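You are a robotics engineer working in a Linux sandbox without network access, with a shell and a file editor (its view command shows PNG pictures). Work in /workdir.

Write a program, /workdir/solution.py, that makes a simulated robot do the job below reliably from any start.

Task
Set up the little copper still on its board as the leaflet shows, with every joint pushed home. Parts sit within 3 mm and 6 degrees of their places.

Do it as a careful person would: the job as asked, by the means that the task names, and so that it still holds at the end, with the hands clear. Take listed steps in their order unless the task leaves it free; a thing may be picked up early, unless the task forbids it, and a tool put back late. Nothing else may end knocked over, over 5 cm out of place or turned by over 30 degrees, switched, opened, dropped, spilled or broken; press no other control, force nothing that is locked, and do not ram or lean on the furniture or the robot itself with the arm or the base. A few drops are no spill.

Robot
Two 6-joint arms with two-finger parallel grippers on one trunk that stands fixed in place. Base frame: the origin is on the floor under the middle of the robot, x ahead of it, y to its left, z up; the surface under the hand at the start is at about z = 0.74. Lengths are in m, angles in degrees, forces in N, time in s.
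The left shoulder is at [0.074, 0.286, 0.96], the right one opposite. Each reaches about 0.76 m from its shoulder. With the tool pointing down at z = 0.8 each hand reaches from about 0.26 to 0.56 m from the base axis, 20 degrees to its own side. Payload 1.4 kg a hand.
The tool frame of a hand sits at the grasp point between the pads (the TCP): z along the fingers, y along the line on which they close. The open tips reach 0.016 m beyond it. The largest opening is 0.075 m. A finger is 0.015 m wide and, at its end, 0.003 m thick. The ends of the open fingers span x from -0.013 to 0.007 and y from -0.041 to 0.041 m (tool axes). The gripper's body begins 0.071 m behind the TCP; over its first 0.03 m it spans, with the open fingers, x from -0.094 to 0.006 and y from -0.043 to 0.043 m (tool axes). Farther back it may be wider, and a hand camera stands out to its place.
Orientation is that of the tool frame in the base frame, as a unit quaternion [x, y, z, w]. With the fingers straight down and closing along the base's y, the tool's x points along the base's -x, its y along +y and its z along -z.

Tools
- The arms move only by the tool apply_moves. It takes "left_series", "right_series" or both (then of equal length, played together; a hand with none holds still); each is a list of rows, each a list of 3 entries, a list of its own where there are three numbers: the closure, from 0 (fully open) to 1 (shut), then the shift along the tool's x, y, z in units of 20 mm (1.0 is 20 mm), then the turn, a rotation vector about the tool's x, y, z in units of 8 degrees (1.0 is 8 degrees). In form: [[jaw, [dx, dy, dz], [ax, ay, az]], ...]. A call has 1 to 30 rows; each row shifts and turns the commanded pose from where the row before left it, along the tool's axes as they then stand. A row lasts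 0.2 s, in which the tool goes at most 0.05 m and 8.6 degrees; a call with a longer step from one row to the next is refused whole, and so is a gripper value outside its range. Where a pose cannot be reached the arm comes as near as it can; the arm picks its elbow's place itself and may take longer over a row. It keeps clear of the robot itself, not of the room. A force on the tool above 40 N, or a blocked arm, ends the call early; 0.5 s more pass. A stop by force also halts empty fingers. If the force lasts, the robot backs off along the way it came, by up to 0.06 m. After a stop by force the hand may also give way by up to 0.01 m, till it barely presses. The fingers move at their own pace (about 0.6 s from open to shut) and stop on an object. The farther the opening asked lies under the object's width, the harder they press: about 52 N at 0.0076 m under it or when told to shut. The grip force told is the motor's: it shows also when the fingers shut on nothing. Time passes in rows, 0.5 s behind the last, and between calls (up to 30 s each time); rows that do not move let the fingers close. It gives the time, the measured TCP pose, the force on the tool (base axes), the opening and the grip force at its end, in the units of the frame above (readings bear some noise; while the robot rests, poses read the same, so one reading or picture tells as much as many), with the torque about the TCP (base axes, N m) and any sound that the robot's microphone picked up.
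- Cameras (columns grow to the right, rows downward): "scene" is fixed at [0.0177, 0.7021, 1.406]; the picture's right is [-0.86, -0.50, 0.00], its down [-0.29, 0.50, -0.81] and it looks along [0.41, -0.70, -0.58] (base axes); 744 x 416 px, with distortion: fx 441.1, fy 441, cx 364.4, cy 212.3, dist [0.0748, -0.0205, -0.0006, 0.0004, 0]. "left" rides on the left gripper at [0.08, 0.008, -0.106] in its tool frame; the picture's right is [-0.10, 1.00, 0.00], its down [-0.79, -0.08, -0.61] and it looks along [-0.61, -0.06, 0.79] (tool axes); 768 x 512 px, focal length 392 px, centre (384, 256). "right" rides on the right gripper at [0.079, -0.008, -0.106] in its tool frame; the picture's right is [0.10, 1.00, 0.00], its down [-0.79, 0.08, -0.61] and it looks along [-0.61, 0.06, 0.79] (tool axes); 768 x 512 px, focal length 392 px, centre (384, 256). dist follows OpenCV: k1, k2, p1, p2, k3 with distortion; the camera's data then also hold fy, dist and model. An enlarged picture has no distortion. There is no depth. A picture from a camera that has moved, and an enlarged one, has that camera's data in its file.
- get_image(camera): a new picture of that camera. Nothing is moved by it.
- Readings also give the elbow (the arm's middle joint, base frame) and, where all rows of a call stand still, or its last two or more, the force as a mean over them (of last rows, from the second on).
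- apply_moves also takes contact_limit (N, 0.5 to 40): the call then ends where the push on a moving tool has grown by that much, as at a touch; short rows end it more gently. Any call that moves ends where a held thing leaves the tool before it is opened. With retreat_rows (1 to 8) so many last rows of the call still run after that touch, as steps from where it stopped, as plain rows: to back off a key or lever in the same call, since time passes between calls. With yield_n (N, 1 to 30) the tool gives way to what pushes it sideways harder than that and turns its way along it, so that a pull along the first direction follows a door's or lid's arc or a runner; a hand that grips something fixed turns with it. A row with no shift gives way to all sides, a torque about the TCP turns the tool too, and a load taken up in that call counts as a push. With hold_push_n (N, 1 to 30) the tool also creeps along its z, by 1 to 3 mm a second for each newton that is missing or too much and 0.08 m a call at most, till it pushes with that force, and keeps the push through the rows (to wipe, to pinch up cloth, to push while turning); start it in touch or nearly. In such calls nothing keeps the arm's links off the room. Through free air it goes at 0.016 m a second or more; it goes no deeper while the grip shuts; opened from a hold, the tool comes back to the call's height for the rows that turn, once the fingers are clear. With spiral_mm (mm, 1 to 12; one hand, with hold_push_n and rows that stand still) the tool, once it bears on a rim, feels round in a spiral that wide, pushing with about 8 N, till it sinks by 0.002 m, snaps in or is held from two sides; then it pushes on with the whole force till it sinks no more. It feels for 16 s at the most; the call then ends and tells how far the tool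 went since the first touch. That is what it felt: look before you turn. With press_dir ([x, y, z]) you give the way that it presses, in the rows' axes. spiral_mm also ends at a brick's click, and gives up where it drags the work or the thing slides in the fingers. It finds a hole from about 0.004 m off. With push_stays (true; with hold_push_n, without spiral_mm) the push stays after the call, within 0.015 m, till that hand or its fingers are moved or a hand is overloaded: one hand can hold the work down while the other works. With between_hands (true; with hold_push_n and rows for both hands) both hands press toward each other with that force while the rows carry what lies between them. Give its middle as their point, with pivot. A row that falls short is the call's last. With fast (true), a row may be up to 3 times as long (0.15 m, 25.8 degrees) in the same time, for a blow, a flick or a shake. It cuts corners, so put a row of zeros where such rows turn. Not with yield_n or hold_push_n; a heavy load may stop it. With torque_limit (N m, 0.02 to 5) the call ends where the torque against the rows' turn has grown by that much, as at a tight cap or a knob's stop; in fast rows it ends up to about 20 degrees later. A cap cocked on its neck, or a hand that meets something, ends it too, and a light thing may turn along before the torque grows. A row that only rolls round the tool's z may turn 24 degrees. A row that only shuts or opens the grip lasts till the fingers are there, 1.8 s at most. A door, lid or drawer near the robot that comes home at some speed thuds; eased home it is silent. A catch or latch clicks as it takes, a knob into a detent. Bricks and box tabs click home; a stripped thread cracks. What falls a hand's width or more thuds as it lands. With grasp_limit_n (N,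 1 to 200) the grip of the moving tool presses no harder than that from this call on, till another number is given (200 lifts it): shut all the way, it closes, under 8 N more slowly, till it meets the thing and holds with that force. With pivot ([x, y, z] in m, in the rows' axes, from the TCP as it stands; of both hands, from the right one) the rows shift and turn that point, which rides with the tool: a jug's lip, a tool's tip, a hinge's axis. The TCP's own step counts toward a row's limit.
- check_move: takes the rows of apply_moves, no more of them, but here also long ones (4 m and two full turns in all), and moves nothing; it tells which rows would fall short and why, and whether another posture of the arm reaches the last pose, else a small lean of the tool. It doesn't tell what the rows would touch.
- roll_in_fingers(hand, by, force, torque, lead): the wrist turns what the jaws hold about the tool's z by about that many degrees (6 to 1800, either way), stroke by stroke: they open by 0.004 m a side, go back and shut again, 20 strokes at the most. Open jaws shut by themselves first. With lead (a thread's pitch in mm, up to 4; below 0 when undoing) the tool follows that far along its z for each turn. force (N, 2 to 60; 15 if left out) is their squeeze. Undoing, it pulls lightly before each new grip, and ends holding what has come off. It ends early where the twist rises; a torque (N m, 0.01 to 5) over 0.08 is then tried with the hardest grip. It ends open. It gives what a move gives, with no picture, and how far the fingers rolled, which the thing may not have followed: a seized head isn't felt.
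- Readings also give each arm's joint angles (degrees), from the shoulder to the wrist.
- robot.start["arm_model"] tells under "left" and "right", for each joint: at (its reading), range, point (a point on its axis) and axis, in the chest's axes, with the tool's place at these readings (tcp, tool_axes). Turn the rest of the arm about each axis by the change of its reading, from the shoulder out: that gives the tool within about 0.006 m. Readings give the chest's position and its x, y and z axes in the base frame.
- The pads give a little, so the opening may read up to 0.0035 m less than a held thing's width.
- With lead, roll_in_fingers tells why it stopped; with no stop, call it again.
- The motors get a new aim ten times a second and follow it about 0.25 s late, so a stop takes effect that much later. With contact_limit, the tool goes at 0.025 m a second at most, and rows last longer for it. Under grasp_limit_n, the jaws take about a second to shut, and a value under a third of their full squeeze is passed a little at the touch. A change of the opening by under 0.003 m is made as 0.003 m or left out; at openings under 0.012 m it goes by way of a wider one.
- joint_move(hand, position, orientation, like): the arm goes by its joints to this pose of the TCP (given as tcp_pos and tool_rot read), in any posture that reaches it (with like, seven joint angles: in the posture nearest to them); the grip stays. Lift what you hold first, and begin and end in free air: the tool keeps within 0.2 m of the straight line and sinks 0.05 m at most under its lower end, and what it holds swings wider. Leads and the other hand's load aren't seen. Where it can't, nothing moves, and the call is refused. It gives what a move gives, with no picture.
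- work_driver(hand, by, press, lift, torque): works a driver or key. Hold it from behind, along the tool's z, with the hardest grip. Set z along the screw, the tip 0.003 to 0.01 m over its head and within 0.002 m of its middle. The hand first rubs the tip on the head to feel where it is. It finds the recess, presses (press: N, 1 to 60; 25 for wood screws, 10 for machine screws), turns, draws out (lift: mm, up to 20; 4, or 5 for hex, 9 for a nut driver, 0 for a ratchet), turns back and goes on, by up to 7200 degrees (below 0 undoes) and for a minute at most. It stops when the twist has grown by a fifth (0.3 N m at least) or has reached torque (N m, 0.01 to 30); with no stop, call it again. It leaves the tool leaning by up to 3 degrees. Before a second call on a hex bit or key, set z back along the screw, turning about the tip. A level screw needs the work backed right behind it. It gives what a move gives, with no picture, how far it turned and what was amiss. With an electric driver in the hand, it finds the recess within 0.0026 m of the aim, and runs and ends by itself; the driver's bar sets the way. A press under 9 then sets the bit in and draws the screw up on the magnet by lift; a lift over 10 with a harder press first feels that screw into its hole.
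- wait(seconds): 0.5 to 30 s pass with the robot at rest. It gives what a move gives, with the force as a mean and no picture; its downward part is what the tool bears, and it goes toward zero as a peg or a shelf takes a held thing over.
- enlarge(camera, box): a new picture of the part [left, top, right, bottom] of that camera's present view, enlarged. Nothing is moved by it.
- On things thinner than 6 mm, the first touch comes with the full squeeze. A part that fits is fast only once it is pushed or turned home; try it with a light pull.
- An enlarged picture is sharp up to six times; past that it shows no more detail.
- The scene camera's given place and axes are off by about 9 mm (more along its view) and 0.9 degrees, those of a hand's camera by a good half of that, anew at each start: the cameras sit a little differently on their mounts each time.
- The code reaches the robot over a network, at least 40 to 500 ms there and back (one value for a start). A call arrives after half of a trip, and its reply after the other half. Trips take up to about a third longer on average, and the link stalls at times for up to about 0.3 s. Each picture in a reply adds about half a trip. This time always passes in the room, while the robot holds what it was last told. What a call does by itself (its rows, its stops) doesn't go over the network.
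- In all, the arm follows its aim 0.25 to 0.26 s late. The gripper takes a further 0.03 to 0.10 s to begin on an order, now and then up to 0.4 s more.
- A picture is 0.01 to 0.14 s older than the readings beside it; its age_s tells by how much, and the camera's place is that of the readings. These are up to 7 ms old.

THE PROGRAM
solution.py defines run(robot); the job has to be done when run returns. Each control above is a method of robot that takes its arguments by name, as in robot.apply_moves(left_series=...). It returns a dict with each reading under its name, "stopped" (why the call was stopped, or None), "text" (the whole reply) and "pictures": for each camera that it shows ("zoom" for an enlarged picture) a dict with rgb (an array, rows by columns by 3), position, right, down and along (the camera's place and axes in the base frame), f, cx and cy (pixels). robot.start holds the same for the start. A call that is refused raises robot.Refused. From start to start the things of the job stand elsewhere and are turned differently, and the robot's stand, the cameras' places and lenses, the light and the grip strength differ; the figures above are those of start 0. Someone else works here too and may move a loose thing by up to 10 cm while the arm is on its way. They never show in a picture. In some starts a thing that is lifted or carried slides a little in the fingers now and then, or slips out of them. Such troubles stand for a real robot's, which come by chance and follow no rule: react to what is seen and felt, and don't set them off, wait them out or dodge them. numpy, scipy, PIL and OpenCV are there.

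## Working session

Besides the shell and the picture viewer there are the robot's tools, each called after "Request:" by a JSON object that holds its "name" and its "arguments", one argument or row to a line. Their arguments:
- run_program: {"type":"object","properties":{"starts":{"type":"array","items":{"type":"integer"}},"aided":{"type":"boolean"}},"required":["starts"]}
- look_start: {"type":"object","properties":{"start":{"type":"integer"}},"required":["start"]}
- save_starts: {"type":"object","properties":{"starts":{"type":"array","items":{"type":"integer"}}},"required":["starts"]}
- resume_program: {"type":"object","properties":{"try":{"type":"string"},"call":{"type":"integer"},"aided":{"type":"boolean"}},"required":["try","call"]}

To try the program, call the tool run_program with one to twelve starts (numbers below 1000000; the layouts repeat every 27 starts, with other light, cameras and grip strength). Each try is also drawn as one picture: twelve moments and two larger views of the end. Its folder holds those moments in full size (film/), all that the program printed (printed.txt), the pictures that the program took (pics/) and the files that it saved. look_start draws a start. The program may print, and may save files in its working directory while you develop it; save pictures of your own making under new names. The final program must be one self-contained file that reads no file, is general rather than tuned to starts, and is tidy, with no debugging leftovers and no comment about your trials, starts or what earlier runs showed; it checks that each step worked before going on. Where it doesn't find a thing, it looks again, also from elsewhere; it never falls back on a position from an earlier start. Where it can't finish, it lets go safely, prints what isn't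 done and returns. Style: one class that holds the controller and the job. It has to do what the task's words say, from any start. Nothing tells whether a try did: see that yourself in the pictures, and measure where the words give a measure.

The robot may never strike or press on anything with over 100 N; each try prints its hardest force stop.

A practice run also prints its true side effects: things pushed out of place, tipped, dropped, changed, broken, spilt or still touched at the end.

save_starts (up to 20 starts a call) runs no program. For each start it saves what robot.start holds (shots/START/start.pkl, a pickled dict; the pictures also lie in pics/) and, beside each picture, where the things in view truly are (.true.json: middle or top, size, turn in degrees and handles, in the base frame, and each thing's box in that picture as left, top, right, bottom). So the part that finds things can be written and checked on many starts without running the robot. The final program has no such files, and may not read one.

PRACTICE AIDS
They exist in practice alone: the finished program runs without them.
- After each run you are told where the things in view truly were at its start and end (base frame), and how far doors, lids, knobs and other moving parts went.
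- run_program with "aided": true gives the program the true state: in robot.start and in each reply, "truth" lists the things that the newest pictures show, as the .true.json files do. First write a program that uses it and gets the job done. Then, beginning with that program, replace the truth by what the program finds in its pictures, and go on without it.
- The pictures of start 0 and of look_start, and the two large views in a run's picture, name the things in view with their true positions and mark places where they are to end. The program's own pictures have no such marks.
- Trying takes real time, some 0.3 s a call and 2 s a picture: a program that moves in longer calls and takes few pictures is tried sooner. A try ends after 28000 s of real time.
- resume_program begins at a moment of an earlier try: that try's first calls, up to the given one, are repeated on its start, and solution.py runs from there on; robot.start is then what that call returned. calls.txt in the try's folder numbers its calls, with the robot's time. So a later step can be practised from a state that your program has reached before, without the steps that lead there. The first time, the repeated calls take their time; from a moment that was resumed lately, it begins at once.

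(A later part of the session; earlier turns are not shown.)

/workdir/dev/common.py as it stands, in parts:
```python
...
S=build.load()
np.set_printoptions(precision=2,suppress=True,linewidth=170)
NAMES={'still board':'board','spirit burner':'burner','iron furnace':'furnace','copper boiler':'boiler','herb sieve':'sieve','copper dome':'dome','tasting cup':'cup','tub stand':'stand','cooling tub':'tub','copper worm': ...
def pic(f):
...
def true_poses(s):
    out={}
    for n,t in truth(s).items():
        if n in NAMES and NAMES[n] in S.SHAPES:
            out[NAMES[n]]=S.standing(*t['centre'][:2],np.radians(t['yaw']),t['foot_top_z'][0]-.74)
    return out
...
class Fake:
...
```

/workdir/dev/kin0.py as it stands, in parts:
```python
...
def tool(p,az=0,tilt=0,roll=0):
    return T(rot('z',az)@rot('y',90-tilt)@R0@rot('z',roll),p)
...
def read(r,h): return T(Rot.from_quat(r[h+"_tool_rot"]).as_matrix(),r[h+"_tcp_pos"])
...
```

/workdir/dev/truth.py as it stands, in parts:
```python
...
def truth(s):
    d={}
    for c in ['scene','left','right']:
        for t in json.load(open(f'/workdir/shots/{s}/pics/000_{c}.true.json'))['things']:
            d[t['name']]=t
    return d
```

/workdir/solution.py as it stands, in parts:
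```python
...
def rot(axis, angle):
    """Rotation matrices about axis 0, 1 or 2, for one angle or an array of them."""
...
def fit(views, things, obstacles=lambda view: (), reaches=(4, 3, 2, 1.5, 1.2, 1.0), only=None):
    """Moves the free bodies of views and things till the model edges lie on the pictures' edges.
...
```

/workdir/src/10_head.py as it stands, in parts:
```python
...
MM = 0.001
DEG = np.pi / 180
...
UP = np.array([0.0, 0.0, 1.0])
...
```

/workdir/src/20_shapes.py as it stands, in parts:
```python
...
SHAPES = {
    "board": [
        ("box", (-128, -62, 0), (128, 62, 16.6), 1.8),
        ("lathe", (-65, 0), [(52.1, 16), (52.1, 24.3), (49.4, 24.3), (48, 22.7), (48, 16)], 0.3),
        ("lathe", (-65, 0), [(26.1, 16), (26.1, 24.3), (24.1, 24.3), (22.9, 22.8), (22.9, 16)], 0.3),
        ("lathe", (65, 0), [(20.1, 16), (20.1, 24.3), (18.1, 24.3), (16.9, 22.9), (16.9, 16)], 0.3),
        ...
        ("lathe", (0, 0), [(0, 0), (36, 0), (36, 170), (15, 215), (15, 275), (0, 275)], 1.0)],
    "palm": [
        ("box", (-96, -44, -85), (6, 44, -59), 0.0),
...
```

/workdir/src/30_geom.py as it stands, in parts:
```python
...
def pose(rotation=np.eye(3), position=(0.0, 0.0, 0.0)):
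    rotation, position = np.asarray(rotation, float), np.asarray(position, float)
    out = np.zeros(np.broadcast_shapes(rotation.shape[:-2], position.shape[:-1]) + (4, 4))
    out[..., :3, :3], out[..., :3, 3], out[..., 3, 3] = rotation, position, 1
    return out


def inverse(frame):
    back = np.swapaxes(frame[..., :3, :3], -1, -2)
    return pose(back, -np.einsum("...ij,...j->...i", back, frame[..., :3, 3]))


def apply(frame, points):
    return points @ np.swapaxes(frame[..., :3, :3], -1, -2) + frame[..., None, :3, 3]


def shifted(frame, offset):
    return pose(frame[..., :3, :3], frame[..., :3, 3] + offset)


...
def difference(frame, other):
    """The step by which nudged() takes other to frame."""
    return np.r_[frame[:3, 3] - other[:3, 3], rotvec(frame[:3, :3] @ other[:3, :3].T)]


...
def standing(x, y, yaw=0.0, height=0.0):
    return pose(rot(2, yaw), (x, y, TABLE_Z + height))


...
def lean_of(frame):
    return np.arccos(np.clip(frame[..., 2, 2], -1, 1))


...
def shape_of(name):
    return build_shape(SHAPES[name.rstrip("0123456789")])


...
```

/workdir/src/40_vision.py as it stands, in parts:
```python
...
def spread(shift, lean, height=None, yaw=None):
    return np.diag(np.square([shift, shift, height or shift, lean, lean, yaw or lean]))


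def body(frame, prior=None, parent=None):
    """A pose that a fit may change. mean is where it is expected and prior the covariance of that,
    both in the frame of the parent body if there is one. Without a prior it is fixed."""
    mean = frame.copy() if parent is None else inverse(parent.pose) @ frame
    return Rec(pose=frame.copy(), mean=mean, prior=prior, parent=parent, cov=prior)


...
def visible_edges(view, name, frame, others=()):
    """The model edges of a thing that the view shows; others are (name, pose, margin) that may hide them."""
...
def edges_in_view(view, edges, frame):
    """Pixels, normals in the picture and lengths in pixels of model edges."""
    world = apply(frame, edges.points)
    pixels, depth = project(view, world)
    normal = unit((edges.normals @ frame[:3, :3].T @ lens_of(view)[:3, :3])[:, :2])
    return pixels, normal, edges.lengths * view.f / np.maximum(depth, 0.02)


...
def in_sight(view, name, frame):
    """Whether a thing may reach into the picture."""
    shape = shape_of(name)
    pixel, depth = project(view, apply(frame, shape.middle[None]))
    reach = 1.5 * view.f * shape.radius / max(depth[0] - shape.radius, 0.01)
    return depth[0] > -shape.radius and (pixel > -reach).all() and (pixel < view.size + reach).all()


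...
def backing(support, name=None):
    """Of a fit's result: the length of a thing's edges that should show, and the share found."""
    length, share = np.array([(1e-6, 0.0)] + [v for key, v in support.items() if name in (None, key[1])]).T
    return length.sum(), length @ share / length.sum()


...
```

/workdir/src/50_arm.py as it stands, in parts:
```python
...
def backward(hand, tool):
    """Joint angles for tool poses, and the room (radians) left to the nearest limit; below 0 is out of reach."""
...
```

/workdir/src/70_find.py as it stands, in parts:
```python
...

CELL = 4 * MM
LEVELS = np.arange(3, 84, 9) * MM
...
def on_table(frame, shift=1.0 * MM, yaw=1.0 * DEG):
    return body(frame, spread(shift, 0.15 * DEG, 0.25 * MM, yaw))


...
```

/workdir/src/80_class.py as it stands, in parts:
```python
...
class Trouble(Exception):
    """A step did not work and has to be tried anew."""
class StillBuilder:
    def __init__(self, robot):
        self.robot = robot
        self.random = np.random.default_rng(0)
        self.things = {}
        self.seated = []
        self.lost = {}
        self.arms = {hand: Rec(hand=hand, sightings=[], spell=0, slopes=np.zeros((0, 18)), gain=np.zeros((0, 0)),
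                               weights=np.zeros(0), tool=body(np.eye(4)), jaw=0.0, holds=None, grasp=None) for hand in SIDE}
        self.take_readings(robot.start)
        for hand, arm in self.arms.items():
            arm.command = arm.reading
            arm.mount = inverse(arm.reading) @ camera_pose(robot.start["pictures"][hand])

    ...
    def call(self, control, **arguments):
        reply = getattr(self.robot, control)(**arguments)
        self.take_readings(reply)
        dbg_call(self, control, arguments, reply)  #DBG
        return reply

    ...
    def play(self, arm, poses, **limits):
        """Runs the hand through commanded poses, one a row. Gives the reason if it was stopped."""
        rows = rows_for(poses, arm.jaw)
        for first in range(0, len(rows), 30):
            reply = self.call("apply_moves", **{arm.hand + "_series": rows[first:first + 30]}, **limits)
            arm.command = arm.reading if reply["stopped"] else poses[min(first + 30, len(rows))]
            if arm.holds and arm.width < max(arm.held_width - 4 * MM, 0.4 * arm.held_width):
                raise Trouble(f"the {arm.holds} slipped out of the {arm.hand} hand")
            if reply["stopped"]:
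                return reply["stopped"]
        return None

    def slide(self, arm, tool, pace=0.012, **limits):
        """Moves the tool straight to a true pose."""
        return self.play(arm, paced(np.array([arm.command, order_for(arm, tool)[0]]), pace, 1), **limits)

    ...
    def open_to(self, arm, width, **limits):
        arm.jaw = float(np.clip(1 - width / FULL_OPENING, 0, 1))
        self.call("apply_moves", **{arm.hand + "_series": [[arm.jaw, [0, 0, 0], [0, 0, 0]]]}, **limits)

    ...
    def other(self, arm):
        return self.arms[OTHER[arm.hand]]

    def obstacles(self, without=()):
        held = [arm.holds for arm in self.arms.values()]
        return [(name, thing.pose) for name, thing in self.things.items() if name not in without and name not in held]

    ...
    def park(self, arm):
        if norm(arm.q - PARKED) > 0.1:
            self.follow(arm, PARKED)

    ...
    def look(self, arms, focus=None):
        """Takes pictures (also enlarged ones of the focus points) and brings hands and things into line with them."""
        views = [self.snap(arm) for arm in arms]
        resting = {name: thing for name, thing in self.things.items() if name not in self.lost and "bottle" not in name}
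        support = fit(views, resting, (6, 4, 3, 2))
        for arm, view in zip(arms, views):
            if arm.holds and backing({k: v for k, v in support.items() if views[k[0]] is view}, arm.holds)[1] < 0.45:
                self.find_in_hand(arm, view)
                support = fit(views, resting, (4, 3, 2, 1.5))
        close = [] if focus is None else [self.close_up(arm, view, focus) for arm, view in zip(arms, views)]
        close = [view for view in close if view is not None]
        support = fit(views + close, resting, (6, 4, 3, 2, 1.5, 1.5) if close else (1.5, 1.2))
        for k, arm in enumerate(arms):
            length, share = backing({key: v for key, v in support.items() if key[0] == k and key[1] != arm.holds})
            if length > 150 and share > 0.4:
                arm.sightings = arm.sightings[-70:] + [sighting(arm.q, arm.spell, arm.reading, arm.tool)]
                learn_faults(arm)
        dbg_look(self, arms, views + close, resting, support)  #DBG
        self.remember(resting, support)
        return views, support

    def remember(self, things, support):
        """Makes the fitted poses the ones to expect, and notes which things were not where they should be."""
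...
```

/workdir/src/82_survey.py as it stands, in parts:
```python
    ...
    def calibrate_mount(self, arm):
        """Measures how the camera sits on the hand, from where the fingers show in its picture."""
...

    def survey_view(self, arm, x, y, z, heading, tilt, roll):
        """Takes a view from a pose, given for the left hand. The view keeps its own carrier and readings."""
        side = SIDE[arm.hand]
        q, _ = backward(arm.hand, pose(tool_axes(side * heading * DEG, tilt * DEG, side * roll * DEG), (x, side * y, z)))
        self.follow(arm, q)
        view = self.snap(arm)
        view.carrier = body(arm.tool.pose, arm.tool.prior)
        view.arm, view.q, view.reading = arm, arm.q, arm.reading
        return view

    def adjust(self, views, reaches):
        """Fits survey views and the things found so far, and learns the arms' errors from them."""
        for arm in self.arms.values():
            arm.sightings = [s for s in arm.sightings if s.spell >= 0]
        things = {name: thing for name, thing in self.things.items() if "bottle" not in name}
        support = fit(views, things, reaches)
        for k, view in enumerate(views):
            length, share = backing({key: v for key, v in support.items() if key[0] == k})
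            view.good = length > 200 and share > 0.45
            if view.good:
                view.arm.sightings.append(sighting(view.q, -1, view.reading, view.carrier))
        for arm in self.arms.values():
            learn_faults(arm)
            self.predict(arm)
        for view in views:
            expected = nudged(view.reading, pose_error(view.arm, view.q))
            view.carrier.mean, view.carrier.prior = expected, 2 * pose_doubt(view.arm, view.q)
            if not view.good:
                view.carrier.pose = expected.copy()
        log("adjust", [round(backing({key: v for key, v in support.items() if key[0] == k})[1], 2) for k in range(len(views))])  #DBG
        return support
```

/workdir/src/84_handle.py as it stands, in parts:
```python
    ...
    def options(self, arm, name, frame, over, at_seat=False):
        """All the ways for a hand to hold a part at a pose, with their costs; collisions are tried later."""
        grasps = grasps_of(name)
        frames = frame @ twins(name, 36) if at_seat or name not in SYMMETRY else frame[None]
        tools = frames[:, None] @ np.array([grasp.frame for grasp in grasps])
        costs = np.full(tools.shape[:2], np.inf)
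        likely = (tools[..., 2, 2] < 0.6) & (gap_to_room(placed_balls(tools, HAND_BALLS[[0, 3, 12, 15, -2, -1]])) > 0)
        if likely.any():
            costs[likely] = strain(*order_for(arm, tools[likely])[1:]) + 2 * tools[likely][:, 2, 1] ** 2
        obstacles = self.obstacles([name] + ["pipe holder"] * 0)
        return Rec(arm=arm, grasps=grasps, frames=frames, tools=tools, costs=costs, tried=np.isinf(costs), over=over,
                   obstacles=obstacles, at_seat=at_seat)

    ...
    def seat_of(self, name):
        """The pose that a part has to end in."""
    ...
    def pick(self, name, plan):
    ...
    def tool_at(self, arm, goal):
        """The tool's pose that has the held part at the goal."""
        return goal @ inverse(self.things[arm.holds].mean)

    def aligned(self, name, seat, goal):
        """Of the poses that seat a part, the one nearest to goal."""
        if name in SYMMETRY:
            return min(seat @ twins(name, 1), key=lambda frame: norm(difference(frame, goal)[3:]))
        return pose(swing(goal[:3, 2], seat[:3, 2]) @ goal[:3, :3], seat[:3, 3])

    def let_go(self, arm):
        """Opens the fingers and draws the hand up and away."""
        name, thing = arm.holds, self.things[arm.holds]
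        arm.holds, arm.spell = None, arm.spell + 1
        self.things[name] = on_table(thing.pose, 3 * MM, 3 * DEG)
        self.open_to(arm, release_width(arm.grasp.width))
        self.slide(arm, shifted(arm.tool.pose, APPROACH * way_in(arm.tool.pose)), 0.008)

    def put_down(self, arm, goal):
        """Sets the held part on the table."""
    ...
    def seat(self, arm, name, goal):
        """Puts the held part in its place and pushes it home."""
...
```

View /workdir/pics/tmp.png

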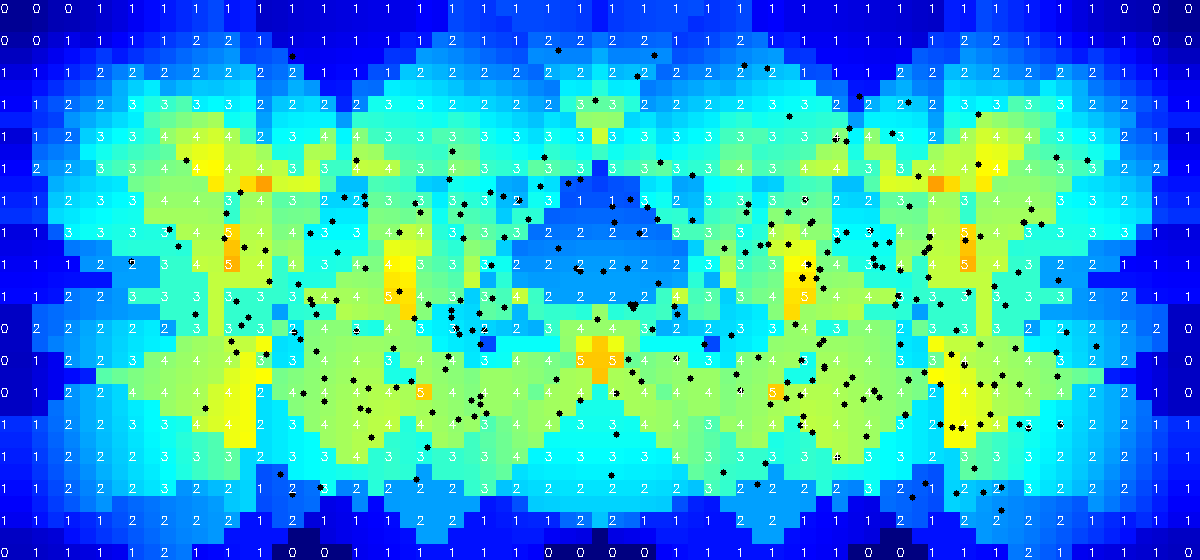

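```bash
cd /workdir && df -h . | tail -1 && du -sh runs && python3 - <<'EOF'
import re
p='src/20_shapes.py';s=open(p).read()
s=s.replace('''    "palm": [''','''    "unknown": [
        ("box", (150, -900, 0), (900, 900, 100), 0.0),
        ("box", (660, -900, 100), (900, 900, 280), 0.0)],
    "palm": [''')
open(p,'w').write(s)
p='src/80_class.py';s=open(p).read()
s=s.replace('''        self.seated = []
''','''        self.bulk = [("unknown", standing(0, 0))]
        self.seated = []
''')
s=s.replace('''        return [(name, thing.pose) for name, thing in self.things.items() if name not in without and name not in held]''','''        return self.bulk + [(name, thing.pose) for name, thing in self.things.items() if name not in [*without, *held]]''')
s=s.replace(''' if name not in self.lost and "bottle" not in name}''',''' if name not in self.lost}''')
open(p,'w').write(s)
p='src/70_find.py';s=open(p).read()
s=s.replace('''CELL = 4 * MM''','''# Poses from which the left hand surveys the table, mirrored for the right: x, y, z, heading, tilt.
SURVEY = [(0.29, 0.51, 0.95, -20, 5), (0.29, 0.32, 0.95, -40, -5), (0.45, 0.25, 0.95, -70, 0), (0.33, 0.10, 0.98, -25, 10),
          (0.31, 0.09, 0.98, 50, -5), (0.47, 0.10, 0.95, -20, 20), (0.53, 0.23, 0.95, 10, 25), (0.45, 0.46, 0.95, -10, 10),
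          (0.46, 0.40, 0.95, 80, 5), (0.39, 0.47, 0.95, 90, -5), (0.27, 0.30, 0.97, 75, 0)]
CELL = 4 * MM''')
open(p,'w').write(s)
p='src/82_survey.py';s=open(p).read()
s=s.replace('''heading, tilt, roll):''','''heading, tilt):''').replace(''', tilt * DEG, side * roll * DEG)''',''', tilt * DEG)''')
s=s.replace('''        things = {name: thing for name, thing in self.things.items() if "bottle" not in name}
        support = fit(views, things, reaches)''','''        support = fit(views, self.things, reaches)''')
s+='''
    def survey(self):
        """Looks over the whole table with both hands' cameras."""
        views = []
        for arm in self.arms.values():
            self.park(self.other(arm))
            self.calibrate_mount(arm)
            self.open_to(arm, 0.0, grasp_limit_n=10)
            views += [self.survey_view(arm, *place) for place in SURVEY]
        return views
'''
open(p,'w').write(s)
p='src/84_handle.py';s=open(p).read()
s=s.replace('''[name] + ["pipe holder"] * 0''','[name]')
open(p,'w').write(s)
EOF
cat > src/86_job.py <<'EOF'

    # ------------------------------------------------------------ the job

    def fetch(self, name):
        """Takes a part to its place, with new grasps on the way if need be."""
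        for _ in range(4):
            plan = self.plan(name)
            self.pick(name, plan)
            if plan.at_seat:
                return self.seat(plan.arm, name, plan.goal)
            self.put_down(plan.arm, plan.goal)
        raise Trouble(f"the {name} could not be taken in a way that fits its place")

    def work(self):
        dbg_find(self, self.survey())  #DBG
        for name in PARTS:
            log("=====", name)  #DBG
            self.fetch(name)
        for arm in self.arms.values():
            self.park(arm)


def run(robot):
    dbg_run(StillBuilder(robot))  #DBG
EOF
cat > src/95_debug.py <<'EOF'
#DBG<
import os, pickle, time, traceback
np.set_printoptions(precision=2, suppress=True, linewidth=200)
NAMES = {'still board': 'board', 'spirit burner': 'burner', 'iron furnace': 'furnace', 'copper boiler': 'boiler', 'herb sieve': 'sieve', 'copper dome': 'dome', 'tasting cup': 'cup', 'tub stand': 'stand', 'cooling tub': 'tub', 'copper worm': 'worm', 'swan neck': 'neck', 'thermometer': 'thermometer', 'pipe holder': 'pipe holder', 'thermometer holder': 'block', 'leaflet': 'leaflet'}
D = Rec(calls=0, truth={}, t=0, looks=0, tape=[], quiet=False, draw=True, t0=time.time(), pics=0)


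def log(*a):
    line = "[%d %.0fs] " % (D.calls, D.t) + " ".join(str(x) for x in a)
    if D.quiet:
        print(line)
    else:
        open("log.txt", "a").write(line + "\n")


def dbg_call(B, control, arguments, reply):
    D.calls += 1
    D.t = reply.get("t", D.t)
    for t in reply.get("truth") or []:
        D.truth[NAMES.get(t["name"], t["name"])] = dict(t, call=D.calls)
    if not D.quiet:
        D.tape.append((control, {k: v for k, v in arguments.items() if "series" not in k},
                       {**{k: v for k, v in reply.items() if k != "pictures"},
                        "pictures": {c: {k: v for k, v in p.items() if k != "rgb"} for c, p in (reply.get("pictures") or {}).items()}}))
    extra = [l for l in reply["text"].splitlines() if not l.startswith(("t:", "left_", "right_", "chest", "truth", "picture"))]
    if control in ("apply_moves", "wait") and (reply["stopped"] or extra):
        log("   call", control, {k: v for k, v in arguments.items() if "series" not in k}, "stopped:", reply["stopped"], "|", " / ".join(extra)[:400])


def dbg_draw(view, things, scale=1.0):
    im = np.uint8(255 * (np.clip(view.image[..., ::-1], 0, 255) / 255) ** 0.75)
    im[view.hidden > 0] = im[view.hidden > 0] // 2 + np.uint8([0, 0, 40])
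    im = cv2.resize(im, None, fx=scale, fy=scale, interpolation=cv2.INTER_CUBIC)
    near = {n: b for n, b in things.items() if in_sight(view, n, b.pose)}
    for n, b in near.items():
        e = visible_edges(view, n, b.pose, [(m, c.pose, 2e-4) for m, c in near.items() if m != n])
        if len(e.index):
            for p, r in zip((edges_in_view(view, e, b.pose)[0] + .5) * scale - .5, e.rim):
                cv2.circle(im, tuple(int(v) for v in np.round(p * 16)), 11, (0, 255, 0) if r else (255, 0, 255), -1, cv2.LINE_AA, 4)
    return im


def dbg_tile(ims, cols, out):
    w, h = max(i.shape[1] for i in ims), max(i.shape[0] for i in ims)
    W = np.zeros((h * ((len(ims) + cols - 1) // cols), w * cols, 3), np.uint8)
    for k, i in enumerate(ims):
        W[k // cols * h:k // cols * h + i.shape[0], k % cols * w:k % cols * w + i.shape[1]] = i
    cv2.imwrite(out, W, [cv2.IMWRITE_JPEG_QUALITY, 85])


def dbg_truth(B, name):
    t, b = D.truth.get(name), D.truth.get("board")
    if not t or not b:
        return ""
    rel = rot(2, -b["yaw"] * DEG) @ (np.array(t["centre"]) - b["centre"]) * 1000
    est = ""
    if name in B.things:
        c = apply(inverse(B.things["board"].pose) @ B.things[name].pose, shape_of(name).middle[None])[0] * 1000
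        est = " est %s lean %.1f" % (c[:2], lean_of(B.things[name].pose) / DEG)
    return "TRUE(%d) %s rel %s z %s tilt %s yaw %s%s" % (t["call"], name, rel[:2], (np.array(t["foot_top_z"]) - .74) * 1000, t["tilt"], t["yaw"], est)


def dbg_look(B, arms, views, things, support):
    D.looks += 1
    text = " ".join("%s:%.0f/%.2f" % (n[:4], *backing(support, n)) for n in things if backing(support, n)[0] > 20)
    log("look %d" % D.looks, [a.hand for a in arms], text)
    for a in arms:
        d = difference(a.tool.pose, a.tool.mean)
        log("     ", a.hand, "surprise", d[:3] * 1000, d[3:] / DEG, "F", a.force, "w %.1f" % (a.width * 1000))
        if a.holds:
            th = B.things[a.holds]
            d = difference(inverse(a.tool.pose) @ th.pose, th.mean)
            log("      grip change", d[:3] * 1000, d[3:] / DEG, "sd", np.sqrt(np.diag(th.cov))[:3] * 1000, np.sqrt(np.diag(th.cov))[3:] / DEG, dbg_truth(B, a.holds))
    if D.draw:
        dbg_tile([dbg_draw(v, things) for v in views], 2 if len(views) > 1 else 1, "look%03d.jpg" % D.looks)


def dbg_plan(B, name, best):
    t0, t1 = B.things[name].pose @ best.hold, best.goal @ best.grasp.frame
    log("plan", name, best.arm.hand, "seat" if best.at_seat else "table", "cost %.2f" % best.cost, "grasp", best.grasp.middle * 1000, "w %.0f" % (best.grasp.width * 1000),
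        "tilt %.0f" % (np.arccos(-t0[2, 2]) / DEG), "q", backward(best.arm.hand, t0)[0].round(2) / DEG // 1, "->", backward(best.arm.hand, t1)[0] / DEG // 1, "goal", best.goal[:3, 3])


def dbg_find(B, views):
    for n, t in D.truth.items():
        frame = standing(*t["centre"][:2], t["yaw"] * DEG, t["foot_top_z"][0] - .74)
        if n in SHAPES and n != "leaflet":
            B.things[n] = on_table(frame, 2 * MM, 1 * DEG)
        else:
            log("other", t)
    B.bulk = [("leaflet", standing(*D.truth["leaflet"]["centre"][:2], D.truth["leaflet"]["yaw"] * DEG))] if "leaflet" in D.truth else []
    B.bulk += [("bottle", standing(*t["centre"][:2])) for n, t in D.truth.items() if "bottle" in n]
    for view in views:
        aim(view, B.things, 50, 4)
        view.grain = None
    B.adjust(views, (8, 6, 4, 3, 2, 1.5))
    support = B.adjust(views, (4, 3, 2, 1.5))
    B.remember(B.things, support)
    dbg_tile([dbg_draw(v, {**B.things, **{n + str(i): body(f) for i, (n, f) in enumerate(B.bulk)}}, 0.66) for v in views], 4, "survey.jpg")
    log("missing", [n for n in [*PARTS, *FIXTURES] if n not in D.truth])


def dbg_height(B, name, goal):
    d = difference(B.things[name].pose, B.aligned(name, B.seat_of(name), goal))
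    return "off %s %s" % (d[:3] * 1000, d[3:] / DEG)


def dbg_insert(B, arm, name, goal, arms, zone):
    focus = np.vstack([zone, apply(goal, shape_of(name).coarse)])
    stop = B.slide(arm, B.tool_at(arm, shifted(goal, -5 * MM * UP)), 0.003, contact_limit=8)
    log("touch", stop, dbg_height(B, name, goal), arm.force)
    B.look(arms, focus)
    log("seen", dbg_height(B, name, goal))
    for push in (8, 18, 30):
        down = (-UP @ arm.tool.pose[:3, :3]).tolist()
        B.call("apply_moves", **{arm.hand + "_series": [[arm.jaw, [0, 0, 0], [0, 0, 0]]] * 12}, hold_push_n=push, press_dir=down)
        arm.command = arm.reading
        log("pushed", push, dbg_height(B, name, goal), arm.force)
        B.look(arms, focus)
        log("seen", dbg_height(B, name, goal))
    B.let_go(arm)
    B.things[name].prior = spread(2 * MM, 2 * DEG)
    B.look(arms, focus)
    log("released", dbg_height(B, name, goal), dbg_truth(B, name))
    B.things[name] = body(B.things[name].pose, spread(0.5 * MM, 0.3 * DEG), B.things["board"])
    B.seated.append(name)


def dbg_run(B):
    try:
        B.work()
    except Exception:
        log(traceback.format_exc())
        print(traceback.format_exc()[-600:])
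    log("end; real %.0f s, cpu %.0f s" % (time.time() - D.t0, time.process_time()))
    pickle.dump((D.tape, {k: v for k, v in B.robot.start.items() if k != "pictures"}, {c: {k: v for k, v in p.items() if k != "rgb"} for c, p in B.robot.start["pictures"].items()}), open("tape.pkl", "wb"))
#DBG>
EOF
python3 dev/build.py && cat > dev/t_plan.py <<'EOF'
from common import *
S.D.quiet=True
for s in map(int,sys.argv[1:]):
    B=S.StillBuilder(Fake(s));T=true_poses(s);print('== start',s,[n for n in list(S.PARTS)+S.FIXTURES if n not in T])
    B.things={n:S.on_table(M) for n,M in T.items() if n!='leaflet'};B.bulk=[('leaflet',T['leaflet'])] if 'leaflet' in T else []
    for n in S.PARTS:
        if n in B.things:
            for k in range(4):
                t=time.time()
                try: p=B.plan(n)
                except S.Trouble as e: print('!!!!',e);break
                if time.time()-t>4: print('   time %.1f'%(time.time()-t))
                B.things[n]=S.on_table(p.goal)
                if p.at_seat: break
        B.things[n]=S.on_table(B.seat_of(n))
EOF
python3 dev/t_plan.py 9 0
```

```text
/dev/vda        252G  2.0G   80G   3% /
537M	runs
== start 9 ['leaflet']
[0 0s] plan cup right seat cost 0.07 grasp [ 0.  0. 36.] w 40 tilt 30 q [-29.  37. 104.   7.  90.   1.] -> [43. 55. 67. 27. 90.  0.] goal [0.47 0.09 0.76]
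[0 0s] plan burner left seat cost 1.46 grasp [ 0.  0. 16.] w 44 tilt 20 q [  7.  21. 135.   4.  89.  -1.] -> [39. 59. 60. 39. 90.  2.] goal [ 0.47 -0.04  0.76]
[0 0s] plan stand right seat cost 0.99 grasp [ 0.  0. 58.] w 58 tilt 40 q [-35.  14. 137.   9. 126.  60.] -> [ 36.  56.  62.  36.  57. -49.] goal [0.47 0.09 0.76]
[0 0s] plan furnace right seat cost 0.01 grasp [ 0.  47.5 47. ] w 7 tilt 10 q [56. 57. 60. 52. 91.  7.] -> [26. 54. 62. 52. 90.  3.] goal [ 0.47 -0.04  0.76]
[0 0s] plan tub right seat cost 0.10 grasp [ 0.  36.5 72.5] w 5 tilt 30 q [  6.  34. 100.  14.  92.   4.] -> [40. 48. 58. 43. 93.  6.] goal [0.47 0.09 0.81]
[0 0s] plan boiler left seat cost 0.52 grasp [ 0.  0. 70.] w 56 tilt 30 q [-17.  45.  80.  24.  92.   4.] -> [39. 42. 71. 35. 91.  2.] goal [ 0.47 -0.04  0.8 ]
[0 0s] plan worm right seat cost 0.22 grasp [ 0.  0. 75.] w 21 tilt 40 q [ -6.  21. 125.  -7.  89.  -1.] -> [43. 39. 75. 25. 90.  0.] goal [0.47 0.09 0.82]
[0 0s] plan sieve left seat cost 0.08 grasp [ 0.  0. 25.] w 14 tilt 30 q [-27.  23. 134.  -8.  90.   0.] -> [39. 42. 68. 38. 91.  2.] goal [ 0.47 -0.04  0.86]
[0 0s] plan dome left seat cost 0.56 grasp [ 0.  0. 55.] w 21 tilt 30 q [ -9.  16. 132.   0.  89.  -1.] -> [39. 41. 61. 47. 91.  2.] goal [ 0.47 -0.04  0.87]
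[0 0s] plan neck right seat cost 3.12 grasp [ 0.  0. 46.] w 12 tilt 25 q [-19.  36. 109.  53.  73.   2.] -> [ 30.  33.  76.  48.  77. 114.] goal [0.47 0.02 0.9 ]
[0 0s] plan thermometer right seat cost 0.18 grasp [ 0.   0.  18.5] w 30 tilt 30 q [-23.  25. 132.  -9.  92.   3.] -> [34. 32. 65. 52. 90.  1.] goal [ 0.47 -0.02  0.96]
== start 0 ['leaflet']
[0 0s] plan cup right seat cost 0.00 grasp [ 0.  0. 36.] w 40 tilt 0 q [-30.  52.  73.  53.  89.   4.] -> [27. 49. 75. 54. 90.  4.] goal [ 0.43 -0.11  0.76]
[0 0s] plan burner left seat cost 1.78 grasp [ 0.  0. 16.] w 44 tilt 20 q [23. 69. 43. 46. 88. -5.] -> [37. 41. 94. 24. 90.  0.] goal [0.42 0.02 0.76]
[0 0s] plan stand right seat cost 0.53 grasp [ 0.  0. 58.] w 58 tilt 10 q [-10.  22. 124.  36.  80.  75.] -> [ 35.  48.  74.  62.  98. -57.] goal [ 0.43 -0.11  0.76]
[0 0s] plan furnace left seat cost 0.01 grasp [ 0.  47.5 47. ] w 7 tilt 10 q [ 10.  11. 138.  20.  89.  -3.] -> [31. 46. 78. 45. 90.  4.] goal [0.42 0.02 0.76]
[0 0s] plan tub right seat cost 0.03 grasp [ 0.  36.5 72.5] w 5 tilt 20 q [ 9. 41. 85. 33. 90.  1.] -> [32. 23. 96. 40. 89. -1.] goal [ 0.43 -0.11  0.81]
[0 0s] plan boiler left seat cost 0.11 grasp [ 0.  0. 70.] w 56 tilt 10 q [18. 34. 96. 38. 90.  1.] -> [37. 43. 66. 59. 90.  0.] goal [0.42 0.02 0.8 ]
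[0 0s] plan worm right seat cost 0.25 grasp [ 0.  0. 75.] w 21 tilt 40 q [-9. 61. 53. 24. 87. -3.] -> [ 28.   8. 119.  11.  93.   4.] goal [ 0.43 -0.11  0.82]
[0 0s] plan sieve left seat cost 0.02 grasp [ 0.  0. 25.] w 14 tilt 10 q [-15.  50.  79.  39.  89.  -2.] -> [37. 43. 63. 62. 90.  0.] goal [0.42 0.02 0.86]
[0 0s] plan dome left seat cost 0.51 grasp [ 0.  0. 55.] w 21 tilt 20 q [ -9.   1. 146.  12.  96.  19.] -> [37. 30. 75. 53. 90.  0.] goal [0.42 0.02 0.87]
[0 0s] plan neck right seat cost 0.44 grasp [ 0.  0. 46.] w 12 tilt 30 q [-13.  20. 129.   0.  84.  -9.] -> [ 29.  29.  74.  60.  63. -61.] goal [ 0.42 -0.04  0.9 ]
[0 0s] plan thermometer right seat cost 0.28 grasp [ 0.   0.  18.5] w 30 tilt 30 q [-30.  10. 155. -13. 105.  29.] -> [39. 25. 76. 48. 88. -4.] goal [0.42 0.   0.96]
```

```bash
cd /workdir && (timeout 550 python3 dev/t_plan.py $(seq 1 19) > /tmp/plans.txt 2>&1; awk '/==|!!|table|time|Error/ {print; next} {for(i=1;i<=NF;i++) if($i=="cost" && $(i+1)>2.5) print}' /tmp/plans.txt | cut -c1-210); (nohup sh -c 'for i in $(seq 1 30); do ps aux --sort=-%cpu | head -6 | cut -c1-150; sleep 5; done' > /tmp/ps.txt 2>&1 &)
```

```text
== start 1 ['leaflet']
   time 4.1
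== start 2 ['leaflet']
[0 0s] plan burner left seat cost 2.52 grasp [ 0.  0. 16.] w 44 tilt 40 q [-34.  48. 113.  58.  89.   0.] -> [ 67.  72.  49.  68. 128. -73.] goal [ 0.37 -0.07  0.76]
!!!! no grasp takes the neck to its place
== start 3 ['leaflet']
   time 4.6
== start 4 ['leaflet']
== start 5 ['leaflet']
   time 5.1
== start 6 ['leaflet']
!!!! no grasp takes the thermometer to its place
== start 7 ['leaflet']
   time 4.1
== start 8 []
== start 9 ['leaflet']
[0 0s] plan neck right seat cost 3.12 grasp [ 0.  0. 46.] w 12 tilt 25 q [-19.  36. 109.  53.  73.   2.] -> [ 30.  33.  76.  48.  77. 114.] goal [0.47 0.02 0.9 ]
== start 10 ['leaflet']
[0 0s] plan neck right seat cost 3.44 grasp [ 0.  0. 46.] w 12 tilt 35 q [-36.  29. 127.  44.  61. 109.] -> [ 52.  26.  88.  72. 124. -17.] goal [ 0.34 -0.11  0.9 ]
== start 11 []
   time 4.9
!!!! no grasp takes the neck to its place
== start 12 ['leaflet']
[0 0s] plan burner left table cost 4.69 grasp [ 0.  0. 16.] w 44 tilt 50 q [-10.  78.  39.  13.  77. -11.] -> [ 59.  50.  98. -19.  97.   6.] goal [ 0.36 -0.18  0.74]
   time 9.9
   time 4.2
!!!! no grasp takes the neck to its place
== start 13 []
== start 14 []
== start 15 ['leaflet']
== start 16 ['leaflet']
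!!!! no grasp takes the stand to its place
!!!! no grasp takes the neck to its place
== start 17 ['leaflet']
[0 0s] plan neck right seat cost 5.24 grasp [ 0.  0. 46.] w 12 tilt 48 q [-59.  50.  94.  71.  56. 107.] -> [ 51.  57.  42.  71. 137. -32.] goal [ 0.47 -0.    0.9 ]
!!!! no grasp takes the thermometer to its place
== start 18 ['leaflet']
== start 19 ['leaflet']
!!!! no grasp takes the neck to its place
```

Request:
{"name": "run_program", "arguments": {
  "starts": [9],
  "aided": true
}}

```text
start 9: the program ran to its end; ended at 121 s after 63 calls; force stops 0; side effects: yd still cup is still touched; picture: runs/010_start9/film.png
truly, at the start (base frame, m): still board middle [0.471, 0.024, 0.754], turned 93.0 degrees; spirit burner middle [0.374, 0.258, 0.758], turned -58.0 degrees; iron furnace middle [0.293, 0.142, 0.766], turned 149.0 degrees; copper boiler middle [0.57, 0.45, 0.778], turned 121.0 degrees; herb sieve middle [0.383, 0.46, 0.756], turned 177.0 degrees; copper dome middle [0.417, 0.354, 0.77], turned 118.0 degrees; tasting cup middle [0.469, -0.523, 0.761], turned -150.0 degrees; tub stand middle [0.274, -0.535, 0.772], turned 79.0 degrees; cooling tub middle [0.53, -0.214, 0.778], turned -118.0 degrees; copper worm middle [0.487, -0.342, 0.781], turned 115.0 degrees; swan neck middle [0.311, -0.329, 0.782], turned 152.0 degrees; thermometer middle [0.397, -0.446, 0.752], turned -57.0 degrees; pipe holder middle [0.311, -0.329, 0.759], turned 152.0 degrees; thermometer holder middle [0.33, -0.425, 0.749], turned -90.0 degrees
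truly, at the end (base frame, m): still board middle [0.471, 0.024, 0.754], turned 93.0 degrees; spirit burner middle [0.374, 0.258, 0.758], turned -58.0 degrees; iron furnace middle [0.293, 0.142, 0.766], turned 149.0 degrees; copper boiler middle [0.57, 0.45, 0.778], turned 121.0 degrees; herb sieve middle [0.383, 0.46, 0.756], turned 177.0 degrees; copper dome middle [0.417, 0.354, 0.77], turned 118.0 degrees; tasting cup middle [0.467, -0.523, 0.793], turned -150.0 degrees; tub stand middle [0.274, -0.535, 0.772], turned 79.0 degrees; cooling tub middle [0.53, -0.214, 0.778], turned -118.0 degrees; swan neck middle [0.311, -0.329, 0.782], turned 152.0 degrees; thermometer middle [0.397, -0.446, 0.752], turned -57.0 degrees; thermometer holder middle [0.33, -0.425, 0.749], turned -90.0 degrees; pipe holder middle [0.311, -0.329, 0.759], turned 152.0 degrees; aged cachaca bottle middle [0.78, -0.61, 0.877], turned -75.0 degrees; white cachaca bottle middle [0.795, -0.52, 0.877], turned -90.0 degrees
solution.py", line 1629, in fetch
    return self.seat(plan.arm, name, plan.goal)
           ~~~~~~~~~^^^^^^^^^^^^^^^^^^^^^^^^^^^
  File "solution.py", line 1612, in seat
    self.travel(arm, self.tool_at(arm, shifted(goal, spec.over * UP)))
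    ~~~~~~~~~~~^^^^^^^^^^^^^^^^^^^^^^^^^^^^^^^^^^^^^^^^^^^^^^^^^^^^^^^
  File "solution.py", line 1217, in travel
    self.follow(arm, order_for(arm, tool)[1])
    ~~~~~~~~~~~^^^^^^^^^^^^^^^^^^^^^^^^^^^^^^
  File "solution.py", line 1223, in follow
    raise Trouble(f"no free way for the {arm.hand} hand")
<run_path>.Trouble: no free way for the right hand
```

```bash
cd /workdir && cat runs/010_start9/log.txt | cut -c1-330 | head -70; ls runs/010_start9; head -20 /tmp/ps.txt
```

```text
[1 4s]    call apply_moves {} stopped: None | right joints allow a turn about the tool's z of: [120.0, -120.0]
[2 4s] mount left (np.float64(755.174564111879), np.float64(0.8811255867366488)) [ 2.91 -0.63  3.46 -3.01 -3.11  2.98]
[3 10s]    call apply_moves {'grasp_limit_n': 10} stopped: None | left joints allow a turn about the tool's z of: [170.0, -70.0]
[4 14s]    call apply_moves {} stopped: None | left joints allow a turn about the tool's z of: [60.0, -190.0]
[6 17s]    call apply_moves {} stopped: None | left joints allow a turn about the tool's z of: [80.0, -170.0]
[8 20s]    call apply_moves {} stopped: None | left joints allow a turn about the tool's z of: [60.0, -180.0]
[10 24s]    call apply_moves {} stopped: None | left joints allow a turn about the tool's z of: [130.0, -110.0]
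[12 28s]    call apply_moves {} stopped: None | left joints allow a turn about the tool's z of: [210.0, -30.0]
[14 32s]    call apply_moves {} stopped: None | left joints allow a turn about the tool's z of: [130.0, -110.0]
[16 35s]    call apply_moves {} stopped: None | left joints allow a turn about the tool's z of: [140.0, -100.0]
[18 38s]    call apply_moves {} stopped: None | left joints allow a turn about the tool's z of: [90.0, -150.0]
[20 43s]    call apply_moves {} stopped: None | left joints allow a turn about the tool's z of: [190.0, -50.0]
[22 45s]    call apply_moves {} stopped: None | left joints allow a turn about the tool's z of: [180.0, -60.0]
[24 48s]    call apply_moves {} stopped: None | left joints allow a turn about the tool's z of: [200.0, -50.0]
[26 52s]    call apply_moves {} stopped: None | left joints allow a turn about the tool's z of: [120.0, -120.0]
[27 52s] mount right (np.float64(809.6132924424982), np.float64(0.7874220200931008)) [ 1.1  -1.08  0.63  0.41  1.23 -2.21]
[28 58s]    call apply_moves {'grasp_limit_n': 10} stopped: None | right joints allow a turn about the tool's z of: [120.0, -120.0]
[29 62s]    call apply_moves {} stopped: None | right joints allow a turn about the tool's z of: [190.0, -60.0]
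[31 65s]    call apply_moves {} stopped: None | right joints allow a turn about the tool's z of: [170.0, -80.0]
[33 68s]    call apply_moves {} stopped: None | right joints allow a turn about the tool's z of: [180.0, -60.0]
[35 71s]    call apply_moves {} stopped: None | right joints allow a turn about the tool's z of: [110.0, -130.0]
[37 75s]    call apply_moves {} stopped: None | right joints allow a turn about the tool's z of: [30.0, -210.0]
[39 79s]    call apply_moves {} stopped: None | right joints allow a turn about the tool's z of: [110.0, -130.0]
[41 82s]    call apply_moves {} stopped: None | right joints allow a turn about the tool's z of: [100.0, -140.0]
[43 86s]    call apply_moves {} stopped: None | right joints allow a turn about the tool's z of: [150.0, -90.0]
[45 90s]    call apply_moves {} stopped: None | right joints allow a turn about the tool's z of: [50.0, -190.0]
[47 93s]    call apply_moves {} stopped: None | right joints allow a turn about the tool's z of: [60.0, -180.0]
[49 96s]    call apply_moves {} stopped: None | right joints allow a turn about the tool's z of: [50.0, -200.0]
[50 96s] other {'name': 'leaflet', 'centre': [0.721, 0.048, 0.873], 'size': [0.42, 0.193, 0.265], 'yaw': -87.0, 'tilt': 0, 'foot_top_z': [0.74, 1.005], 'call': 42}
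[50 96s] other {'name': 'white cachaca bottle', 'centre': [0.795, -0.52, 0.877], 'size': [0.072, 0.072, 0.275], 'yaw': -90.0, 'tilt': 0, 'foot_top_z': [0.74, 1.015], 'call': 48}
[50 96s] other {'name': 'aged cachaca bottle', 'centre': [0.78, -0.61, 0.877], 'size': [0.072, 0.072, 0.275], 'yaw': -75.0, 'tilt': 0, 'foot_top_z': [0.74, 1.015], 'call': 48}
[50 96s] adjust [np.float64(0.79), np.float64(0.76), np.float64(0.86), np.float64(0.84), np.float64(0.77), np.float64(0.77), np.float64(0.76), np.float64(0.79), np.float64(0.74), np.float64(0.76), np.float64(0.77), np.float64(0.81), np.float64(0.74), np.float64(0.8), np.float64(0.8), np.float64(0.84), np.float64(0.75), np.float6
[50 96s] adjust [np.float64(0.78), np.float64(0.76), np.float64(0.86), np.float64(0.84), np.float64(0.77), np.float64(0.76), np.float64(0.73), np.float64(0.79), np.float64(0.75), np.float64(0.77), np.float64(0.77), np.float64(0.81), np.float64(0.75), np.float64(0.8), np.float64(0.8), np.float64(0.84), np.float64(0.75), np.float6
[50 96s] missing []
[50 96s] ===== cup
[50 96s] plan cup right seat cost 0.07 grasp [ 0.  0. 36.] w 40 tilt 30 q [-29.  37. 104.   7.  90.   1.] -> [43. 55. 67. 27. 90.  0.] goal [0.47 0.09 0.76]
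[51 103s]    call apply_moves {} stopped: None | right joints allow a turn about the tool's z of: [50.0, -200.0]
[52 107s]    call apply_moves {} stopped: None | right joints allow a turn about the tool's z of: [120.0, -120.0]
[53 107s] look 1 ['right'] cup:840/0.52
[53 107s]       right surprise [-0.26  0.45  0.48] [0.09 0.1  0.  ] F [ 2.2 -0.4 -0.1] w 56.8
[54 109s]    call apply_moves {'contact_limit': 12} stopped: None | right joints allow a turn about the tool's z of: [120.0, -120.0]
[55 110s]    call apply_moves {} stopped: None | right joints allow a turn about the tool's z of: [120.0, -120.0]
[56 110s] look 2 ['right'] cup:903/0.86
[56 110s]       right surprise [ 0.3  -0.11 -1.27] [-0.05 -0.2  -0.  ] F [-1.8  0.3  1. ] w 56.8
[57 112s]    call apply_moves {'contact_limit': 8} stopped: None | right joints allow a turn about the tool's z of: [120.0, -120.0]
[58 114s]    call apply_moves {} stopped: None | right joints allow a turn about the tool's z of: [120.0, -120.0]
[59 115s]    call apply_moves {} stopped: None | right joints allow a turn about the tool's z of: [120.0, -120.0]
[60 117s]    call apply_moves {'grasp_limit_n': 14} stopped: None | right joints allow a turn about the tool's z of: [120.0, -120.0]
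[61 119s] gripped cup width 39.2 of 40.5 [-0.47  0.23  0.08  0.97  4.21  6.16]
[62 121s]    call apply_moves {} stopped: None | right joints allow a turn about the tool's z of: [120.0, -120.0]
[63 121s] look 3 ['right'] cup:731/0.88
[63 121s]       right surprise [0. 0. 0.] [0. 0. 0.] F [-0.9  0.3 -2. ] w 39.2
[63 121s]       grip change [ 0.29  0.09 -0.73] [-0.06  0.32  0.02] sd [0.2  0.11 0.27] [1.27 0.18 2.17] TRUE(63) cup rel [-546.04   32.62] z [32. 74.] tilt 0 yaw -150.0 est [-548.97   29.59] lean 0.5
[63 121s] Traceback (most recent call last):
  File "solution.py", line 1774, in dbg_run
    B.work()
    ~~~~~~^^
  File "solution.py", line 1637, in work
    self.fetch(name)
    ~~~~~~~~~~^^^^^^
  File "solution.py", line 1629, in fetch
    return self.seat(plan.arm, name, plan.goal)
           ~~~~~~~~~^^^^^^^^^^^^^^^^^^^^^^^^^^^
  File "solution.py", line 1612, in seat
    self.travel(arm, self.tool_at(arm, shifted(goal, spec.over * UP)))
    ~~~~~~~~~~~^^^^^^^^^^^^^^^^^^^^^^^^^^^^^^^^^^^^^^^^^^^^^^^^^^^^^^^
  File "solution.py", line 1217, in travel
    self.follow(arm, order_for(arm, tool)[1])
    ~~~~~~~~~~~^^^^^^^^^^^^^^^^^^^^^^^^^^^^^^
  File "solution.py", line 1223, in follow
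calls.txt
film
film.png
log.txt
look001.jpg
look002.jpg
look003.jpg
pics
printed.txt
solution.py
survey.jpg
tape.pkl
USER       PID %CPU %MEM    VSZ   RSS TTY      STAT START   TIME COMMAND
root         1  0.2  0.3  64976 13064 ?        S<Ll 22:44   0:09 /process_api --firecracker-init --addr 0.0.0.0:2024 --max-ws-buffer-size 32768 --bloc
root      1481  0.2  0.0      0     0 ?        I    23:04   0:04 [kdamond.0]
root       446  0.0  0.0   1392  1056 ?        S    22:44   0:00 line_io_tools/binary_backend --uid 1000 --gid 1000 --startup-timeout 60 --env {"AWS_C
root        43  0.0  0.0      0     0 ?        SN   22:44   0:00 [khugepaged]
USER       PID %CPU %MEM    VSZ   RSS TTY      STAT START   TIME COMMAND
root         1  0.2  0.3  65492 13508 ?        S<Ll 22:44   0:09 /process_api --firecracker-init --addr 0.0.0.0:2024 --max-ws-buffer-size 32768 --bloc
root      1481  0.2  0.0      0     0 ?        I    23:04   0:04 [kdamond.0]
root       446  0.0  0.0   1392  1056 ?        S    22:44   0:00 line_io_tools/binary_backend --uid 1000 --gid 1000 --startup-timeout 60 --env {"AWS_C
root        43  0.0  0.0      0     0 ?        SN   22:44   0:00 [khugepaged]
USER       PID %CPU %MEM    VSZ   RSS TTY      STAT START   TIME COMMAND
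root         1  0.2  0.3  65492 13508 ?        S<Ll 22:44   0:09 /process_api --firecracker-init --addr 0.0.0.0:2024 --max-ws-buffer-size 32768 --bloc
root      1481  0.2  0.0      0     0 ?        I    23:04   0:04 [kdamond.0]
root       446  0.0  0.0   1392  1056 ?        S    22:44   0:00 line_io_tools/binary_backend --uid 1000 --gid 1000 --startup-timeout 60 --env {"AWS_C
root        43  0.0  0.0      0     0 ?        SN   22:44   0:00 [khugepaged]
USER       PID %CPU %MEM    VSZ   RSS TTY      STAT START   TIME COMMAND
```

View /workdir/runs/010_start9/survey.jpg

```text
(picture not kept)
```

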